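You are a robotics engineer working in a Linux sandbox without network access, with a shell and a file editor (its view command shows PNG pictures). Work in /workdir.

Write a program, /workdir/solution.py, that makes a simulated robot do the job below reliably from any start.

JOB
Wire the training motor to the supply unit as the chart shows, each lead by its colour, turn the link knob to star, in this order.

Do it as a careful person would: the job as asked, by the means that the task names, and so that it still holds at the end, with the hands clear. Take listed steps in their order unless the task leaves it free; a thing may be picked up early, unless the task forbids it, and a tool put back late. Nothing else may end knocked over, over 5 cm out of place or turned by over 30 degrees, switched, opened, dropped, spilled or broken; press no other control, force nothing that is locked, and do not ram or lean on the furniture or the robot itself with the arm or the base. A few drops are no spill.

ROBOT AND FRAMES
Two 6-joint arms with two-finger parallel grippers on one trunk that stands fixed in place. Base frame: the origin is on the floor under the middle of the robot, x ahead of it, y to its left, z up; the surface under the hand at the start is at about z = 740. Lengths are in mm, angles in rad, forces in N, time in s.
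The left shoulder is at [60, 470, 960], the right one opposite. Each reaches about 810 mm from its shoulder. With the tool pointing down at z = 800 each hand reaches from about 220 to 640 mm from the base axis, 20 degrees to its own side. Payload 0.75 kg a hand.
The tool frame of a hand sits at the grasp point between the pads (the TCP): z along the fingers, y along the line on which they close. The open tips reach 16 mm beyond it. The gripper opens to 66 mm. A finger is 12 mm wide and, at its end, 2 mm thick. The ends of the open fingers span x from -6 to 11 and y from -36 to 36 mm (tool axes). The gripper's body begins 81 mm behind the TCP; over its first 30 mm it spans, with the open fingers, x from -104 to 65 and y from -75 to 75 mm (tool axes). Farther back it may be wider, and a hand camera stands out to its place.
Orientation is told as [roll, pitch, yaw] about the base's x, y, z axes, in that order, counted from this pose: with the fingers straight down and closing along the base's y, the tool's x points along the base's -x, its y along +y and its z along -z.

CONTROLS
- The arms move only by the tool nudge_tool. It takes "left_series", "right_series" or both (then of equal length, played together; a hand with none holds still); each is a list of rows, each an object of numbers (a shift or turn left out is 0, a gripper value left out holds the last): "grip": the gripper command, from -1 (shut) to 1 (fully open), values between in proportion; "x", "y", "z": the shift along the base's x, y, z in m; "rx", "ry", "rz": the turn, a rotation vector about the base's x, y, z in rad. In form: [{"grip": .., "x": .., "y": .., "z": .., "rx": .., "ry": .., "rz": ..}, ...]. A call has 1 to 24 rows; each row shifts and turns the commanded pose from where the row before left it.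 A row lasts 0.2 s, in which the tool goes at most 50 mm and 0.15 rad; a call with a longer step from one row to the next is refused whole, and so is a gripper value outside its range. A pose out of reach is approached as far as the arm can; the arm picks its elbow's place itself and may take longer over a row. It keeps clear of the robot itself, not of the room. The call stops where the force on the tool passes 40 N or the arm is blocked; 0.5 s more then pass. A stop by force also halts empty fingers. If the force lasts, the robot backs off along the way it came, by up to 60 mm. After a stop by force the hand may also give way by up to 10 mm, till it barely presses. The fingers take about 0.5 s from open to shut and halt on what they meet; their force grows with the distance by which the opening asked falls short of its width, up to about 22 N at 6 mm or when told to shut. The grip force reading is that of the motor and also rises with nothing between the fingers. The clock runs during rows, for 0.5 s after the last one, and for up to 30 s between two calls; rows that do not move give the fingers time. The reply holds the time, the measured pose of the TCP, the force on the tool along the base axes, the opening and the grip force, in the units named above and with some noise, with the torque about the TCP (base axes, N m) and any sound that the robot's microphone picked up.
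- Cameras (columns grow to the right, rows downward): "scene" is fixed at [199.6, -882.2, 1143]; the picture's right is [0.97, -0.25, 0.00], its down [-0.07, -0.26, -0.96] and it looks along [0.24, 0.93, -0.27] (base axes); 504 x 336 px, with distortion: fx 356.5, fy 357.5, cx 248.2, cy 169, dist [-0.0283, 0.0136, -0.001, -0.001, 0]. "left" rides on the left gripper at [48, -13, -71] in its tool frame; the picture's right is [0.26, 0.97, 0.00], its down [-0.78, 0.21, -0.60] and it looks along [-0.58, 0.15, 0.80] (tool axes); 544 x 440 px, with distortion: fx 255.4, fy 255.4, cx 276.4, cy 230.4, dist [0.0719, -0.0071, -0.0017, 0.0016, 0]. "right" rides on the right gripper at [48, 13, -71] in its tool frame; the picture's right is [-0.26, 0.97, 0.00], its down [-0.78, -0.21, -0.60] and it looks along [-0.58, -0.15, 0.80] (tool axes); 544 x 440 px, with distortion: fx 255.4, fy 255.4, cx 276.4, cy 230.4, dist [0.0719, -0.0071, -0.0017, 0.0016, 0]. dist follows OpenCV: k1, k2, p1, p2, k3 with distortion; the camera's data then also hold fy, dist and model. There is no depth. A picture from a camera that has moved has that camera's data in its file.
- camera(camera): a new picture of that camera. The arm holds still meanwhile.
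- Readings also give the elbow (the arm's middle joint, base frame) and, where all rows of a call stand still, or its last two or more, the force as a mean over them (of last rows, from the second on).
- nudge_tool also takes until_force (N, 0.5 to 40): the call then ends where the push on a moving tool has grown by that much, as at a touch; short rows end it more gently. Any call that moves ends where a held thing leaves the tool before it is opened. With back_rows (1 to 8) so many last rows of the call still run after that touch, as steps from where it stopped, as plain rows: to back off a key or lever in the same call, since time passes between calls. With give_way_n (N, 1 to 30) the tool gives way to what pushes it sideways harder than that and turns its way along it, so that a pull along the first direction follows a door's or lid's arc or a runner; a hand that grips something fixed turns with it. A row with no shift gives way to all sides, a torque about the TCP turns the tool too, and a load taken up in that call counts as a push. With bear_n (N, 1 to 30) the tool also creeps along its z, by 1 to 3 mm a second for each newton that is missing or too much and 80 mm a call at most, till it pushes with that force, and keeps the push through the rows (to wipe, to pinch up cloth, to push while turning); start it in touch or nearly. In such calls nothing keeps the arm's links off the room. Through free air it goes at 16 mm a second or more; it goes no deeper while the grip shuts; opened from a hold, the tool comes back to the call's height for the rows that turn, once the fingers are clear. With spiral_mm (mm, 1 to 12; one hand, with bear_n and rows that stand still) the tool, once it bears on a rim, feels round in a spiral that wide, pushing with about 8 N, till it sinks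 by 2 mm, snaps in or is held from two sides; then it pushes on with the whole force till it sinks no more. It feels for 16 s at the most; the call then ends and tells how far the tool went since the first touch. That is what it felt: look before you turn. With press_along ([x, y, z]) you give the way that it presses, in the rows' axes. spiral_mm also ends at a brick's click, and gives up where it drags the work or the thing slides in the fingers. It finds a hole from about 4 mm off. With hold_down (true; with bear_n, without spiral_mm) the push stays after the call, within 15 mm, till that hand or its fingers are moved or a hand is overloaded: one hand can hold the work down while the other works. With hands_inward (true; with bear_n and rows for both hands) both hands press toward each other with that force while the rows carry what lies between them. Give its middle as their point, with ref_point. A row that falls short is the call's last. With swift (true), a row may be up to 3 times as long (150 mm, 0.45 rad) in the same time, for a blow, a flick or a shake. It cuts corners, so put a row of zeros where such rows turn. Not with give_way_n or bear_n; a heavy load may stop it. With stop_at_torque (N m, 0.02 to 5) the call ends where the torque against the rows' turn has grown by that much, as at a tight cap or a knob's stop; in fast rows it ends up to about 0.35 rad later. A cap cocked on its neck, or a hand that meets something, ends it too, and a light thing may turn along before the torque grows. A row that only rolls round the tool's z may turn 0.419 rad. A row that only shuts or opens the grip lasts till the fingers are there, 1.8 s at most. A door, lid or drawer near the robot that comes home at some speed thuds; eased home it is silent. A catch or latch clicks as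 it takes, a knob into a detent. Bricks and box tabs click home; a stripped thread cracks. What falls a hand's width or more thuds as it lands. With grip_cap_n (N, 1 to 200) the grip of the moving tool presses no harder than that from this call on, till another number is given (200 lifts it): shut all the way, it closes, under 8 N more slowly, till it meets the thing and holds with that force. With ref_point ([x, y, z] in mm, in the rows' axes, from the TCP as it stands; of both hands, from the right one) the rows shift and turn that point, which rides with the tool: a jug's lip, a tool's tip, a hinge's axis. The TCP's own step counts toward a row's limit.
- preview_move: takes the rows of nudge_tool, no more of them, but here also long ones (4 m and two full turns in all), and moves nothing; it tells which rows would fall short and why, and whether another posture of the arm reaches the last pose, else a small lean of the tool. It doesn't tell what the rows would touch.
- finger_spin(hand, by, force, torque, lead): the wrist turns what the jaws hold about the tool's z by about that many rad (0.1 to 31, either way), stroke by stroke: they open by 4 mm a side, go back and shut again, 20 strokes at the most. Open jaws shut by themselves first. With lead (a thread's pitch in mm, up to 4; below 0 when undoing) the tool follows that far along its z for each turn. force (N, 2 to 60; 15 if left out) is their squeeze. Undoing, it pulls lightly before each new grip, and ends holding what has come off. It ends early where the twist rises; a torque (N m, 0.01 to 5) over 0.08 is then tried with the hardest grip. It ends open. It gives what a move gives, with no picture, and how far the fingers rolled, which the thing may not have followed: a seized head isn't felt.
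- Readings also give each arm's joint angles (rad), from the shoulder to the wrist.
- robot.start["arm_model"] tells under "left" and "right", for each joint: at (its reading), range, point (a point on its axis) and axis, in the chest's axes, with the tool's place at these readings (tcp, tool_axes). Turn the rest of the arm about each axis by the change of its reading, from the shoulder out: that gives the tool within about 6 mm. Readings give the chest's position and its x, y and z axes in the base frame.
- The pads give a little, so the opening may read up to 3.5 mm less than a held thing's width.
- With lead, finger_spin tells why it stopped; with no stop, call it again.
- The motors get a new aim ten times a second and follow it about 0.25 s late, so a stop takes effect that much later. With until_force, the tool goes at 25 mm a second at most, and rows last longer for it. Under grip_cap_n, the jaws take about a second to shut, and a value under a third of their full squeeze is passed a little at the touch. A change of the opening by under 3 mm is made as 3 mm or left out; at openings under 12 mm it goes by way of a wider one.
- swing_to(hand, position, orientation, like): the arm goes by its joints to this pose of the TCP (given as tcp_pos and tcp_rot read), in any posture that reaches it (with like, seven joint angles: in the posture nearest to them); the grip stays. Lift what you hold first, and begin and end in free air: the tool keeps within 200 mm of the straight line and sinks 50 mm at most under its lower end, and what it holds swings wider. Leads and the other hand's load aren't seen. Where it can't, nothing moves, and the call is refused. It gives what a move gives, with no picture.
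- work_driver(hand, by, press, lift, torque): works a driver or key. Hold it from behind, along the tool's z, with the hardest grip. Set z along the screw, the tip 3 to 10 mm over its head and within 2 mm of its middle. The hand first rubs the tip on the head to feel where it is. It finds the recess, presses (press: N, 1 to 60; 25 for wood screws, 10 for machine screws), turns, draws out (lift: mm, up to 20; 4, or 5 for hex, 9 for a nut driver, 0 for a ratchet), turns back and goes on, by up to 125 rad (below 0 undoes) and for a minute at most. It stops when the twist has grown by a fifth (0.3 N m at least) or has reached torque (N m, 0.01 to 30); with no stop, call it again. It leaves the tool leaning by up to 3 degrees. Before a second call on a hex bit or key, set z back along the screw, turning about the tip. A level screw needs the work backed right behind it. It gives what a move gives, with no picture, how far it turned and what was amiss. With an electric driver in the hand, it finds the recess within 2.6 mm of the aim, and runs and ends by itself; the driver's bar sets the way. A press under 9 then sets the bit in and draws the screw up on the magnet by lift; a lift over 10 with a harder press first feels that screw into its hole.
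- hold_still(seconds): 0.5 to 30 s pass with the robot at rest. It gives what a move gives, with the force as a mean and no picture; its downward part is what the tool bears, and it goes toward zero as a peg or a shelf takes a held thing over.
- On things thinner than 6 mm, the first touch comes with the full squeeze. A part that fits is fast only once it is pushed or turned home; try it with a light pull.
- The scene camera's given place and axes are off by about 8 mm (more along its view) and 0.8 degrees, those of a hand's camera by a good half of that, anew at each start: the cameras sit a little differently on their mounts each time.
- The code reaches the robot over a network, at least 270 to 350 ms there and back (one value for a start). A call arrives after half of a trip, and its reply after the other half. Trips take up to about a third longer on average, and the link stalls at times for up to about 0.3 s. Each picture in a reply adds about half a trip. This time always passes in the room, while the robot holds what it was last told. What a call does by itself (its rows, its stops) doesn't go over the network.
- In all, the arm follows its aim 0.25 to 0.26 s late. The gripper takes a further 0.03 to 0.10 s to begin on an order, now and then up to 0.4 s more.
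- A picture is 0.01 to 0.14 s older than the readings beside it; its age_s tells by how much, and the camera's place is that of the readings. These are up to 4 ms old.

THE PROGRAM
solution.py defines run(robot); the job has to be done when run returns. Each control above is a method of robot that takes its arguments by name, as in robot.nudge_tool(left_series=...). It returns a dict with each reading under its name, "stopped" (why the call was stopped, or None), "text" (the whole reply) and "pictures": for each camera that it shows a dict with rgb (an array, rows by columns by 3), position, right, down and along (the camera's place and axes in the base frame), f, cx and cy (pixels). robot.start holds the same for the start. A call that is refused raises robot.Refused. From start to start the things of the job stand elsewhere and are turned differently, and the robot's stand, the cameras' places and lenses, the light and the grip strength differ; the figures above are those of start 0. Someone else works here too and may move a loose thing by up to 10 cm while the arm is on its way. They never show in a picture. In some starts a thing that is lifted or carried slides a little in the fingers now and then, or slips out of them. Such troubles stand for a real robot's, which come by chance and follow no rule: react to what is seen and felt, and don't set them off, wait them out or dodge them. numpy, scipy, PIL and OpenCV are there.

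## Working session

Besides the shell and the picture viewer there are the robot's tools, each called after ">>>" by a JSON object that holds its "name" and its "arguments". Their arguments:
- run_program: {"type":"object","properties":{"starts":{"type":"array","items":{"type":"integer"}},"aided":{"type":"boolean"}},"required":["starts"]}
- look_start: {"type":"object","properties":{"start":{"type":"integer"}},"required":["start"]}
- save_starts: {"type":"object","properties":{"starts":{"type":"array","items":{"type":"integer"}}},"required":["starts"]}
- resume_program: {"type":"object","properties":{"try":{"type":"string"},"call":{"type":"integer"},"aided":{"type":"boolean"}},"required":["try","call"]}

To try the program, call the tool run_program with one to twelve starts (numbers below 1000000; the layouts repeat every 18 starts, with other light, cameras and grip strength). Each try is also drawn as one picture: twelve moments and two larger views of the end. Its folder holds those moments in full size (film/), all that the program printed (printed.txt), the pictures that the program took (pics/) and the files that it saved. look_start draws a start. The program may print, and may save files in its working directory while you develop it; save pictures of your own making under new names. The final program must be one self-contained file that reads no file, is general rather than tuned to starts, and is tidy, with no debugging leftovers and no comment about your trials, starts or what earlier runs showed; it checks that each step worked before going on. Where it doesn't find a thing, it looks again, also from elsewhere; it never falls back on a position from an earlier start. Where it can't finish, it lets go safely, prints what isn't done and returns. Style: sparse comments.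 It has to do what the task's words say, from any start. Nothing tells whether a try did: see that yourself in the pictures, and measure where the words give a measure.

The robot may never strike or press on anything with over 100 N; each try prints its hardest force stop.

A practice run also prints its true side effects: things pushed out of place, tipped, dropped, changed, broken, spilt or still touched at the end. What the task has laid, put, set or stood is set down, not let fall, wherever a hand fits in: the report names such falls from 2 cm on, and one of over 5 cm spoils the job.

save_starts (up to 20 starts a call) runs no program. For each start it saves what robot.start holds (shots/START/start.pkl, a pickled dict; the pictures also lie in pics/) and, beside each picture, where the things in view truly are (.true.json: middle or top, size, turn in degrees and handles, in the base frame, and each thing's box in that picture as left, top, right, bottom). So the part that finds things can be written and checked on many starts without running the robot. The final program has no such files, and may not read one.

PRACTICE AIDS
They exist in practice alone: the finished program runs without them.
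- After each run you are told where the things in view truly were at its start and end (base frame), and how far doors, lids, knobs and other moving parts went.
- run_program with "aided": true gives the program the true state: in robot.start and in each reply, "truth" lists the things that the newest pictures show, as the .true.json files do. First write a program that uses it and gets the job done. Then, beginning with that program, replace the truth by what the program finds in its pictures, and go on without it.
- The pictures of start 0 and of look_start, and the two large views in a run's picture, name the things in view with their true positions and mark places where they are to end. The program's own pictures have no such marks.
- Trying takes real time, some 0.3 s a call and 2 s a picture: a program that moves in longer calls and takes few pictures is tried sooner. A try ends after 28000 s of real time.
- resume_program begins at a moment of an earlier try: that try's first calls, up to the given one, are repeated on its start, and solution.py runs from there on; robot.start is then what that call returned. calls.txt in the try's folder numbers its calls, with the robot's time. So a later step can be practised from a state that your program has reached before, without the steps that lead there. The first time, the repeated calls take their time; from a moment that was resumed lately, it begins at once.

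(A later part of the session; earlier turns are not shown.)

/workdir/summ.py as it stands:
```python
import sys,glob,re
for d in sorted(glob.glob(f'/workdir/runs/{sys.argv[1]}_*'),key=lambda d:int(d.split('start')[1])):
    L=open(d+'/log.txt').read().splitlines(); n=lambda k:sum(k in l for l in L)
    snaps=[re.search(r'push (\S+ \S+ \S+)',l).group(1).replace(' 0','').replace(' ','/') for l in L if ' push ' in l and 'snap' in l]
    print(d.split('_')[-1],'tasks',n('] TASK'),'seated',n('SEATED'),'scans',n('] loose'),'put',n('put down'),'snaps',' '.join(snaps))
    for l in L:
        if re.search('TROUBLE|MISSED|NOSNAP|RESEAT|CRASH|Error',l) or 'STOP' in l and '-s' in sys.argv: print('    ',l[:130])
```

>>> {"name": "run_program", "arguments": {"starts": [19,33,22,23,35,25,32,34,20,28], "aided": true}}

```text
start 19: the program ran to its end; ended at 896 s after 528 calls; force stops 2, the hardest at 44 N; side effects: none; picture: runs/030_start19/film.png
truly, at the start (base frame, mm): brown lead middle [373.0, -125.0, 743.0]; brown plug middle [394.0, 135.0, 746.0], turned 27.0 degrees; brown plug middle [358.0, -387.0, 746.0], turned 156.0 degrees; black lead middle [493.0, -144.0, 745.0]; black plug middle [511.0, 116.0, 746.0], turned -91.0 degrees; black plug middle [478.0, -406.0, 746.0], turned 51.0 degrees; grey lead middle [372.0, 39.0, 744.0]; grey plug middle [391.0, 298.0, 746.0], turned 7.0 degrees; grey plug middle [381.0, -221.0, 747.0], turned -87.0 degrees; blue lead middle [489.0, -3.0, 743.0]; blue plug middle [522.0, 250.0, 746.0], turned 95.0 degrees; blue plug middle [431.0, -249.0, 746.0], turned 169.0 degrees; green lead middle [470.0, 47.0, 743.0]; green plug middle [511.0, -212.0, 746.0], turned 63.0 degrees; link knob middle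 [582.0, -170.0, 830.0], turned to -45.0 degrees (shut -45.0, open 45.0)
truly, at the end (base frame, mm): brown lead middle [456.0, -19.0, 761.0]; brown plug middle [522.0, 160.0, 788.0], turned 1.0 degrees; brown plug middle [522.0, -170.0, 788.0], turned 46.0 degrees; black lead middle [400.0, -31.0, 761.0]; black plug middle [520.0, 120.0, 788.0], turned 90.0 degrees; grey lead middle [446.0, -20.0, 772.0]; grey plug middle [522.0, 80.0, 788.0], turned 89.0 degrees; grey plug middle [522.0, -210.0, 788.0], turned 54.0 degrees; blue lead middle [477.0, -95.0, 758.0]; blue plug middle [522.0, 40.0, 788.0], turned -91.0 degrees; blue plug middle [522.0, -250.0, 788.0], turned -89.0 degrees; green lead middle [385.0, -54.0, 764.0]; green plug middle [522.0, 0.0, 788.0], turned -90.0 degrees; new coil middle [380.0, 505.0, 755.0], turned -90.0 degrees; relay middle [360.0, -585.0, 758.0], turned -78.0 degrees; scrap tray middle [505.0, 430.0, 755.0], turned -90.0 degrees
truly, parts that move: link knob turns from -45 (shut) to 45 (open) degrees: -45 at the start, -45 to 45 on the way, 45 at the end
Trying anew: the fingers do not get down beside the black plug.
Trying anew: the right hand met something on its way.
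Trying anew: something holds the grey plug back.
Trying anew: the right hand met something on its way.
Done: the motor is wired and the knob is at star.

start 33: the program ran to its end; ended at 752 s after 426 calls; force stops 0; side effects: none; picture: runs/030_start33/film.png
truly, at the start (base frame, mm): brown lead middle [455.0, 86.0, 743.0]; brown plug middle [420.0, 345.0, 746.0], turned 130.0 degrees; brown plug middle [490.0, -174.0, 746.0], turned 141.0 degrees; black lead middle [515.0, -6.0, 743.0]; black plug middle [507.0, 255.0, 746.0], turned 48.0 degrees; black plug middle [523.0, -269.0, 746.0], turned 57.0 degrees; grey lead middle [397.0, -80.0, 743.0]; grey plug middle [406.0, 181.0, 746.0], turned 12.0 degrees; grey plug middle [388.0, -337.0, 746.0], turned -44.0 degrees; blue lead middle [434.0, 3.0, 743.0]; blue plug middle [404.0, 261.0, 746.0], turned 116.0 degrees; blue plug middle [449.0, -258.0, 746.0], turned 81.0 degrees; green lead middle [377.0, -124.0, 743.0]; green plug middle [348.0, 135.0, 746.0], turned -165.0 degrees; green plug middle [431.0, -378.0, 746.0], turned 47.0 degrees; link knob middle [582.0, -120.0, 830.0], turned to -45.0 degrees (shut -45.0, open 45.0)
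truly, at the end (base frame, mm): brown lead middle [413.0, 45.0, 761.0]; brown plug middle [522.0, 210.0, 788.0], turned -68.0 degrees; brown plug middle [522.0, -120.0, 788.0], turned 72.0 degrees; black lead middle [395.0, 48.0, 760.0]; black plug middle [522.0, 170.0, 788.0], turned 10.0 degrees; black plug middle [522.0, -80.0, 788.0], turned -158.0 degrees; grey lead middle [400.0, -16.0, 765.0]; grey plug middle [522.0, 130.0, 788.0], turned -40.0 degrees; grey plug middle [522.0, -160.0, 788.0], turned 47.0 degrees; blue lead middle [402.0, -54.0, 761.0]; blue plug middle [522.0, 90.0, 788.0], turned -40.0 degrees; blue plug middle [522.0, -200.0, 788.0], turned -117.0 degrees; green lead middle [384.0, -9.0, 762.0]; green plug middle [522.0, 50.0, 788.0], turned -88.0 degrees; green plug middle [522.0, -40.0, 788.0], turned -91.0 degrees; link knob middle [582.0, -120.0, 830.0], turned to 45.0 degrees (shut -45.0, open 45.0)
truly, parts that move: link knob turns from -45 (shut) to 45 (open) degrees: -45 at the start, -45 to 45 on the way, 45 at the end
Trying anew: the grey plug has moved.
Done: the motor is wired and the knob is at star.

start 22: the program ran to its end; ended at 915 s after 506 calls; force stops 0; side effects: none; picture: runs/030_start22/film.png
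truly, at the start (base frame, mm): brown lead middle [416.0, -166.0, 744.0]; brown plug middle [366.0, 86.0, 746.0], turned 103.0 degrees; brown plug middle [411.0, -426.0, 746.0], turned 114.0 degrees; black lead middle [431.0, -71.0, 744.0]; black plug middle [446.0, 187.0, 746.0], turned 150.0 degrees; black plug middle [431.0, -332.0, 746.0], turned 8.0 degrees; grey lead middle [252.0, -171.0, 743.0]; grey plug middle [235.0, 91.0, 746.0], turned 54.0 degrees; grey plug middle [271.0, -432.0, 746.0], turned 50.0 degrees; blue lead middle [365.0, -46.0, 743.0]; blue plug middle [348.0, 216.0, 746.0], turned 72.0 degrees; blue plug middle [384.0, -307.0, 746.0], turned 72.0 degrees; green lead middle [305.0, -126.0, 743.0]; green plug middle [275.0, 134.0, 746.0], turned 139.0 degrees; green plug middle [335.0, -387.0, 746.0], turned 118.0 degrees; link knob middle [532.0, -220.0, 830.0], turned to -45.0 degrees (shut -45.0, open 45.0)
truly, at the end (base frame, mm): brown lead middle [375.0, -72.0, 762.0]; brown plug middle [472.0, 110.0, 788.0], turned -75.0 degrees; brown plug middle [472.0, -220.0, 788.0], turned -89.0 degrees; black lead middle [387.0, -86.0, 759.0]; black plug middle [472.0, 70.0, 788.0], turned 86.0 degrees; black plug middle [453.0, -237.0, 779.0], turned 24.0 degrees; grey lead middle [352.0, -119.0, 763.0]; grey plug middle [472.0, 30.0, 788.0], turned -80.0 degrees; grey plug middle [472.0, -260.0, 788.0], turned 171.0 degrees; blue lead middle [352.0, -151.0, 761.0]; blue plug middle [472.0, -10.0, 788.0], turned -89.0 degrees; blue plug middle [472.0, -300.0, 788.0], turned -118.0 degrees; green lead middle [333.0, -101.0, 763.0]; green plug middle [472.0, -50.0, 788.0], turned -90.0 degrees; green plug middle [472.0, -140.0, 788.0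], turned -107.0 degrees; link knob middle [532.0, -220.0, 830.0], turned to -45.0 degrees (shut -45.0, open 45.0)
truly, parts that move: link knob turns from -45 (shut) to 45 (open) degrees: -45 at the start, -45 to -45 on the way, -45 at the end
Trying anew: the black plug is not where it was.
Trying anew: the black plug is not where it was.
Trying anew: the black plug is not where it was.
Not done: the black lead is not home in the motor's socket.
Not done: the knob is not at star.

start 23: the program ran to its end; ended at 715 s after 411 calls; force stops 0; side effects: none; picture: runs/030_start23/film.png
truly, at the start (base frame, mm): brown lead middle [308.0, -47.0, 743.0]; brown plug middle [346.0, 211.0, 746.0], turned -156.0 degrees; brown plug middle [284.0, -307.0, 746.0], turned -153.0 degrees; black lead middle [372.0, -45.0, 743.0]; black plug middle [401.0, 215.0, 746.0], turned 69.0 degrees; black plug middle [342.0, -306.0, 746.0], turned 24.0 degrees; grey lead middle [237.0, -21.0, 743.0]; grey plug middle [233.0, 241.0, 746.0], turned 51.0 degrees; grey plug middle [242.0, -283.0, 746.0], turned 47.0 degrees; blue lead middle [435.0, 117.0, 743.0]; blue plug middle [429.0, 379.0, 746.0], turned 88.0 degrees; blue plug middle [441.0, -145.0, 746.0], turned 64.0 degrees; green lead middle [391.0, 98.0, 745.0]; green plug middle [382.0, 354.0, 746.0], turned 1.0 degrees; green plug middle [335.0, -143.0, 747.0], turned -126.0 degrees; link knob middle [532.0, -70.0, 830.0], turned to -45.0 degrees (shut -45.0, open 45.0)
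truly, at the end (base frame, mm): brown lead middle [360.0, 94.0, 767.0]; brown plug middle [472.0, 260.0, 788.0], turned -33.0 degrees; brown plug middle [472.0, -70.0, 788.0], turned -172.0 degrees; black lead middle [347.0, 83.0, 761.0]; black plug middle [472.0, 220.0, 788.0], turned -79.0 degrees; black plug middle [472.0, -30.0, 788.0], turned -93.0 degrees; grey lead middle [350.0, 38.0, 762.0]; grey plug middle [472.0, 180.0, 788.0], turned 67.0 degrees; grey plug middle [472.0, -110.0, 788.0], turned -150.0 degrees; blue lead middle [398.0, 10.0, 759.0]; blue plug middle [472.0, 140.0, 788.0], turned -82.0 degrees; blue plug middle [472.0, -150.0, 788.0], turned -141.0 degrees; green lead middle [393.0, 13.0, 760.0]; green plug middle [472.0, 100.0, 788.0], turned -67.0 degrees; green plug middle [472.0, 10.0, 788.0], turned -89.0 degrees; link knob middle [532.0, -70.0, 830.0], turned to 45.0 degrees (shut -45.0, open 45.0)
truly, parts that move: link knob turns from -45 (shut) to 45 (open) degrees: -45 at the start, -45 to 45 on the way, 45 at the end
Done: the motor is wired and the knob is at star.

start 35: the program ran to its end; ended at 719 s after 403 calls; force stops 0; side effects: none; picture: runs/030_start35/film.png
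truly, at the start (base frame, mm): brown lead middle [331.0, -24.0, 743.0]; brown plug middle [340.0, 236.0, 746.0], turned 19.0 degrees; brown plug middle [330.0, -286.0, 746.0], turned 116.0 degrees; black lead middle [373.0, -218.0, 743.0]; black plug middle [430.0, 36.0, 746.0], turned 8.0 degrees; black plug middle [315.0, -471.0, 746.0], turned -55.0 degrees; grey lead middle [262.0, -168.0, 743.0]; grey plug middle [255.0, 95.0, 746.0], turned 52.0 degrees; grey plug middle [270.0, -429.0, 746.0], turned 48.0 degrees; blue lead middle [350.0, -93.0, 744.0]; blue plug middle [359.0, 168.0, 746.0], turned 133.0 degrees; blue plug middle [388.0, -345.0, 747.0], turned -66.0 degrees; green lead middle [310.0, -132.0, 743.0]; green plug middle [309.0, 129.0, 746.0], turned 120.0 degrees; green plug middle [312.0, -395.0, 746.0], turned 138.0 degrees; link knob middle [532.0, -220.0, 830.0], turned to -45.0 degrees (shut -45.0, open 45.0)
truly, at the end (base frame, mm): brown lead middle [360.0, -54.0, 767.0]; brown plug middle [472.0, 110.0, 788.0], turned 28.0 degrees; brown plug middle [472.0, -220.0, 788.0], turned -77.0 degrees; black lead middle [347.0, -66.0, 760.0]; black plug middle [472.0, 70.0, 788.0], turned 56.0 degrees; black plug middle [472.0, -180.0, 788.0], turned 106.0 degrees; grey lead middle [349.0, -116.0, 769.0]; grey plug middle [472.0, 30.0, 788.0], turned -75.0 degrees; grey plug middle [472.0, -260.0, 788.0], turned 70.0 degrees; blue lead middle [353.0, -149.0, 761.0]; blue plug middle [472.0, -10.0, 788.0], turned -88.0 degrees; blue plug middle [472.0, -300.0, 788.0], turned -36.0 degrees; green lead middle [334.0, -98.0, 762.0]; green plug middle [472.0, -50.0, 788.0], turned -90.0 degrees; green plug middle [472.0, -140.0, 788.0],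 turned 172.0 degrees; link knob middle [532.0, -220.0, 830.0], turned to 45.0 degrees (shut -45.0, open 45.0)
truly, parts that move: link knob turns from -45 (shut) to 45 (open) degrees: -45 at the start, -45 to 45 on the way, 45 at the end
Trying anew: the grey plug has moved.
Done: the motor is wired and the knob is at star.

start 25: the program ran to its end; ended at 723 s after 412 calls; force stops 0; side effects: none; picture: runs/030_start25/film.png
truly, at the start (base frame, mm): brown lead middle [497.0, -114.0, 743.0]; brown plug middle [501.0, 148.0, 746.0], turned 126.0 degrees; brown plug middle [493.0, -376.0, 746.0], turned 129.0 degrees; black lead middle [455.0, -31.0, 743.0]; black plug middle [468.0, 229.0, 746.0], turned 12.0 degrees; black plug middle [408.0, -287.0, 746.0], turned 6.0 degrees; grey lead middle [304.0, -36.0, 743.0]; grey plug middle [296.0, 227.0, 746.0], turned 62.0 degrees; grey plug middle [300.0, -298.0, 746.0], turned 61.0 degrees; blue lead middle [415.0, 63.0, 743.0]; blue plug middle [452.0, 321.0, 746.0], turned 47.0 degrees; blue plug middle [374.0, -195.0, 746.0], turned 8.0 degrees; green lead middle [337.0, 68.0, 743.0]; green plug middle [316.0, 328.0, 746.0], turned 124.0 degrees; green plug middle [359.0, -194.0, 746.0], turned 30.0 degrees; link knob middle [582.0, -120.0, 830.0], turned to -45.0 degrees (shut -45.0, open 45.0)
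truly, at the end (base frame, mm): brown lead middle [411.0, 44.0, 762.0]; brown plug middle [522.0, 210.0, 788.0], turned -87.0 degrees; brown plug middle [522.0, -120.0, 788.0], turned -156.0 degrees; black lead middle [399.0, 31.0, 758.0]; black plug middle [522.0, 170.0, 788.0], turned -23.0 degrees; black plug middle [522.0, -80.0, 788.0], turned -98.0 degrees; grey lead middle [400.0, -18.0, 766.0]; grey plug middle [522.0, 130.0, 788.0], turned -79.0 degrees; grey plug middle [522.0, -160.0, 788.0], turned 128.0 degrees; blue lead middle [409.0, -37.0, 763.0]; blue plug middle [522.0, 90.0, 788.0], turned 83.0 degrees; blue plug middle [522.0, -200.0, 788.0], turned -102.0 degrees; green lead middle [384.0, 3.0, 760.0]; green plug middle [522.0, 50.0, 788.0], turned -88.0 degrees; green plug middle [522.0, -40.0, 788.0], turned -91.0 degrees; link knob middle [582.0, -120.0, 830.0], turned to 45.0 degrees (shut -45.0, open 45.0)
truly, parts that move: link knob turns from -45 (shut) to 45 (open) degrees: -45 at the start, -45 to 45 on the way, 45 at the end
Done: the motor is wired and the knob is at star.

start 32: the program ran to its end; ended at 700 s after 395 calls; force stops 0; side effects: none; picture: runs/030_start32/film.png
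truly, at the start (base frame, mm): brown lead middle [488.0, -33.0, 743.0]; brown plug middle [499.0, 227.0, 746.0], turned 159.0 degrees; brown plug middle [513.0, -291.0, 746.0], turned 46.0 degrees; black lead middle [477.0, -109.0, 744.0]; black plug middle [490.0, 152.0, 746.0], turned -88.0 degrees; black plug middle [489.0, -369.0, 746.0], turned -178.0 degrees; grey lead middle [332.0, -186.0, 743.0]; grey plug middle [306.0, 74.0, 746.0], turned 9.0 degrees; grey plug middle [352.0, -445.0, 746.0], turned -170.0 degrees; blue lead middle [354.0, -129.0, 743.0]; blue plug middle [407.0, 127.0, 746.0], turned 84.0 degrees; blue plug middle [272.0, -376.0, 747.0], turned -118.0 degrees; green lead middle [320.0, -220.0, 744.0]; green plug middle [355.0, 37.0, 746.0], turned 30.0 degrees; green plug middle [281.0, -477.0, 746.0], turned 179.0 degrees; link knob middle [582.0, -220.0, 830.0], turned to -45.0 degrees (shut -45.0, open 45.0)
truly, at the end (base frame, mm): brown lead middle [413.0, -56.0, 762.0]; brown plug middle [522.0, 110.0, 788.0], turned 24.0 degrees; brown plug middle [522.0, -220.0, 788.0], turned 16.0 degrees; black lead middle [400.0, -64.0, 759.0]; black plug middle [522.0, 70.0, 788.0], turned -87.0 degrees; black plug middle [522.0, -180.0, 788.0], turned 98.0 degrees; grey lead middle [404.0, -127.0, 762.0]; grey plug middle [522.0, 30.0, 788.0], turned -89.0 degrees; grey plug middle [522.0, -260.0, 788.0], turned -129.0 degrees; blue lead middle [401.0, -146.0, 765.0]; blue plug middle [522.0, -10.0, 788.0], turned -90.0 degrees; blue plug middle [522.0, -300.0, 788.0], turned -69.0 degrees; green lead middle [384.0, -102.0, 762.0]; green plug middle [522.0, -50.0, 788.0], turned -90.0 degrees; green plug middle [522.0, -140.0, 788.0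], turned -131.0 degrees; link knob middle [582.0, -220.0, 830.0], turned to 45.0 degrees (shut -45.0, open 45.0)
truly, parts that move: link knob turns from -45 (shut) to 45 (open) degrees: -45 at the start, -45 to 45 on the way, 45 at the end
Done: the motor is wired and the knob is at star.

start 34: the program ran to its end; ended at 680 s after 393 calls; force stops 0; side effects: none; picture: runs/030_start34/film.png
truly, at the start (base frame, mm): brown lead middle [345.0, -102.0, 743.0]; brown plug middle [313.0, 158.0, 746.0], turned 111.0 degrees; brown plug middle [375.0, -362.0, 746.0], turned 128.0 degrees; black lead middle [412.0, -60.0, 743.0]; black plug middle [409.0, 201.0, 747.0], turned -89.0 degrees; black plug middle [414.0, -323.0, 746.0], turned 59.0 degrees; grey lead middle [263.0, -87.0, 743.0]; grey plug middle [243.0, 175.0, 746.0], turned 54.0 degrees; grey plug middle [283.0, -348.0, 746.0], turned 50.0 degrees; blue lead middle [417.0, 92.0, 743.0]; blue plug middle [442.0, 351.0, 746.0], turned 92.0 degrees; blue plug middle [466.0, -155.0, 746.0], turned -41.0 degrees; green lead middle [346.0, 5.0, 743.0]; green plug middle [316.0, 266.0, 746.0], turned 118.0 degrees; green plug middle [376.0, -255.0, 746.0], turned 118.0 degrees; link knob middle [532.0, -120.0, 830.0], turned to -45.0 degrees (shut -45.0, open 45.0)
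truly, at the end (base frame, mm): brown lead middle [361.0, 45.0, 763.0]; brown plug middle [472.0, 210.0, 788.0], turned -60.0 degrees; brown plug middle [472.0, -120.0, 788.0], turned 179.0 degrees; black lead middle [357.0, 14.0, 761.0]; black plug middle [472.0, 170.0, 788.0], turned -62.0 degrees; black plug middle [472.0, -80.0, 788.0], turned 132.0 degrees; grey lead middle [349.0, -16.0, 767.0]; grey plug middle [472.0, 130.0, 788.0], turned -71.0 degrees; grey plug middle [472.0, -160.0, 788.0], turned -174.0 degrees; blue lead middle [367.0, -27.0, 763.0]; blue plug middle [472.0, 90.0, 788.0], turned 101.0 degrees; blue plug middle [472.0, -200.0, 788.0], turned -64.0 degrees; green lead middle [337.0, -11.0, 762.0]; green plug middle [472.0, 50.0, 788.0], turned 56.0 degrees; green plug middle [472.0, -40.0, 788.0], turned 166.0 degrees; relay middle [310.0, -535.0, 758.0], turned -78.0 degrees
truly, parts that move: link knob turns from -45 (shut) to 45 (open) degrees: -45 at the start, -45 to 45 on the way, 45 at the end
Done: the motor is wired and the knob is at star.

start 20: the program ran to its end; ended at 723 s after 399 calls; force stops 0; side effects: none; picture: runs/030_start20/film.png
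truly, at the start (base frame, mm): brown lead middle [513.0, 64.0, 743.0]; brown plug middle [525.0, 326.0, 746.0], turned 125.0 degrees; brown plug middle [501.0, -198.0, 746.0], turned 128.0 degrees; black lead middle [459.0, -83.0, 743.0]; black plug middle [439.0, 178.0, 746.0], turned 51.0 degrees; black plug middle [478.0, -345.0, 746.0], turned 60.0 degrees; grey lead middle [304.0, 46.0, 743.0]; grey plug middle [305.0, 308.0, 746.0], turned 50.0 degrees; grey plug middle [303.0, -216.0, 746.0], turned 46.0 degrees; blue lead middle [399.0, -7.0, 743.0]; blue plug middle [415.0, 255.0, 746.0], turned 84.0 degrees; blue plug middle [384.0, -268.0, 746.0], turned 58.0 degrees; green lead middle [377.0, 81.0, 743.0]; green plug middle [412.0, 340.0, 746.0], turned 125.0 degrees; green plug middle [342.0, -179.0, 746.0], turned 104.0 degrees; link knob middle [582.0, -120.0, 830.0], turned to -45.0 degrees (shut -45.0, open 45.0)
truly, at the end (base frame, mm): brown lead middle [412.0, 45.0, 761.0]; brown plug middle [522.0, 210.0, 788.0], turned 28.0 degrees; brown plug middle [522.0, -120.0, 788.0], turned -86.0 degrees; black lead middle [396.0, 36.0, 760.0]; black plug middle [522.0, 170.0, 788.0], turned 4.0 degrees; black plug middle [522.0, -80.0, 788.0], turned 122.0 degrees; grey lead middle [399.0, -15.0, 769.0]; grey plug middle [522.0, 130.0, 788.0], turned 76.0 degrees; grey plug middle [522.0, -160.0, 788.0], turned -163.0 degrees; blue lead middle [401.0, -51.0, 762.0]; blue plug middle [522.0, 90.0, 788.0], turned -63.0 degrees; green lead middle [383.0, 2.0, 762.0]; green plug middle [522.0, 50.0, 788.0], turned -88.0 degrees; green plug middle [522.0, -40.0, 788.0], turned -92.0 degrees; link knob middle [582.0, -120.0, 830.0], turned to 45.0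 degrees (shut -45.0, open 45.0); relay middle [360.0, -535.0, 758.0], turned -78.0 degrees
truly, parts that move: link knob turns from -45 (shut) to 45 (open) degrees: -45 at the start, -45 to 45 on the way, 45 at the end
Done: the motor is wired and the knob is at star.

start 28: the program ran to its end; ended at 718 s after 391 calls; force stops 0; side effects: none; picture: runs/030_start28/film.png
truly, at the start (base frame, mm): brown lead middle [414.0, 50.0, 743.0]; brown plug middle [384.0, 308.0, 752.0], turned 28.0 degrees; brown plug middle [432.0, -211.0, 746.0], turned 164.0 degrees; black lead middle [477.0, 43.0, 743.0]; black plug middle [489.0, 305.0, 746.0], turned 44.0 degrees; black plug middle [465.0, -219.0, 746.0], turned 56.0 degrees; grey lead middle [385.0, 206.0, 743.0]; grey plug middle [408.0, 465.0, 746.0], turned 9.0 degrees; grey plug middle [351.0, -51.0, 746.0], turned 2.0 degrees; blue lead middle [426.0, 139.0, 744.0]; blue plug middle [382.0, 394.0, 747.0], turned -84.0 degrees; blue plug middle [434.0, -115.0, 746.0], turned -9.0 degrees; green lead middle [336.0, 16.0, 743.0]; green plug middle [352.0, 276.0, 746.0], turned 166.0 degrees; green plug middle [305.0, -242.0, 746.0], turned -165.0 degrees; link knob middle [582.0, -20.0, 830.0], turned to -45.0 degrees (shut -45.0, open 45.0)
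truly, at the end (base frame, mm): brown lead middle [413.0, 139.0, 762.0]; brown plug middle [522.0, 310.0, 788.0], turned 4.0 degrees; brown plug middle [522.0, -20.0, 788.0], turned -92.0 degrees; black lead middle [419.0, 105.0, 758.0]; black plug middle [522.0, 270.0, 788.0], turned -129.0 degrees; black plug middle [522.0, 20.0, 788.0], turned -88.0 degrees; grey lead middle [403.0, 89.0, 760.0]; grey plug middle [522.0, 230.0, 788.0], turned 70.0 degrees; grey plug middle [522.0, -60.0, 788.0], turned -90.0 degrees; blue lead middle [413.0, 69.0, 761.0]; blue plug middle [522.0, 190.0, 788.0], turned -49.0 degrees; blue plug middle [522.0, -99.0, 788.0], turned -90.0 degrees; green lead middle [383.0, 101.0, 763.0]; green plug middle [522.0, 150.0, 788.0], turned -6.0 degrees; green plug middle [522.0, 60.0, 788.0], turned -90.0 degrees; link knob middle [582.0, -20.0, 830.0], turned to 45.0 degrees (shut -45.0, open 45.0)
truly, parts that move: link knob turns from -45 (shut) to 45 (open) degrees: -45 at the start, -45 to 45 on the way, 45 at the end
Trying anew: the fingers did not close on the black plug.
Done: the motor is wired and the knob is at star.
```

```bash
cd /workdir && python summ.py 030 -s | head -120; wc -l src/*.py
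```

```text
start19 tasks 20 seated 10 scans 2 put 7 snaps 22/-2.5 18/-0.7 22/-2.5 22/-2.5 21/-0.7 21/-0.7 24 22/-2.5 21/-0.7 21/-0.7
     [198] TROUBLE the fingers do not get down beside the black plug
     [301] STOP stopped in row 8 (right hand): the force on the tool passed its limit at 44 N (the readings are from after the stop); t
     [301] TROUBLE the right hand met something on its way
     [322] TROUBLE something holds the grey plug back
     [327] STOP stopped in row 6 (right hand): the force on the tool passed its limit at 40 N (the readings are from after the stop); t
     [327] TROUBLE the right hand met something on its way
start20 tasks 11 seated 10 scans 2 put 1 snaps 22/-2.5 21/-0.7 21/-0.7 21/-0.7 21/-0.7 22/-2.5 22/-2.5 21/-0.7 22/-2.5 18/-0.7
start22 tasks 14 seated 9 scans 9 put 2 snaps 22/-2.5 22/-2.5 22/-2.5 18/-0.7 21/-0.7 21/-0.7 21/-0.7 21/-0.7 21/-0.7
     [364] TROUBLE the black plug is not where it was
     [390] TROUBLE the black plug is not where it was
     [450] TROUBLE the black plug is not where it was
start23 tasks 12 seated 10 scans 2 put 2 snaps 21/-0.7 22/-2.5 22/-2.5 21/-0.7 21/-0.7 21/-0.7 18/-0.7 21/-0.7 18/-0.7 18/-0.7
start25 tasks 11 seated 10 scans 2 put 1 snaps 18/-0.7 12 21/-0.7 21/-0.7 22/-2.5 21/-0.7 21/-0.7 18/-0.7 22/-2.5 21/-0.7
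     [133] MISSED
     [134] STOP stopped in row 2 (left hand): it sank and bears again, or is held from two sides; the commanded pose is now the measure
start28 tasks 11 seated 10 scans 2 put 0 snaps 21/-0.7 18/-0.7 18/-0.7 21/-0.7 21/-0.7 21/-0.7 22/-2.5 21/-0.7 18/-0.7 21/-0.7
     [256] TROUBLE the fingers did not close on the black plug
start32 tasks 11 seated 10 scans 2 put 1 snaps 22/-2.5 21/-0.7 22/-2.5 21/-0.7 21/-0.7 22/-2.5 22/1.5 21/-0.7 21/-0.7 18/-0.7
start33 tasks 13 seated 10 scans 2 put 2 snaps 21/-0.7 21/-0.7 21/-0.7 21/-0.7 21/-0.7 21/-0.7 21/-0.7 18/-0.7 21/-0.7 18/-0.7
     [314] TROUBLE the grey plug has moved
start34 tasks 11 seated 10 scans 2 put 1 snaps 18/-0.7 18/-0.7 22/-2.5 18/-0.7 18/-0.7 18/-0.7 18/-0.7 18/-0.7 22/-2.5 21/-0.7
start35 tasks 11 seated 10 scans 2 put 0 snaps 22/-2.5 18/-0.7 18/-0.7 22/-2.5 22/-2.5 21/-0.7 21/-0.7 22/-2.5 22/-2.5 22/1.5
     [318] TROUBLE the grey plug has moved
  175 src/a_base.py
  166 src/b_calib.py
  188 src/c_arm.py
  269 src/d_see.py
  234 src/e_plug.py
  199 src/f_site.py
  542 src/g_job.py
   98 src/h_knob.py
 1871 total
```

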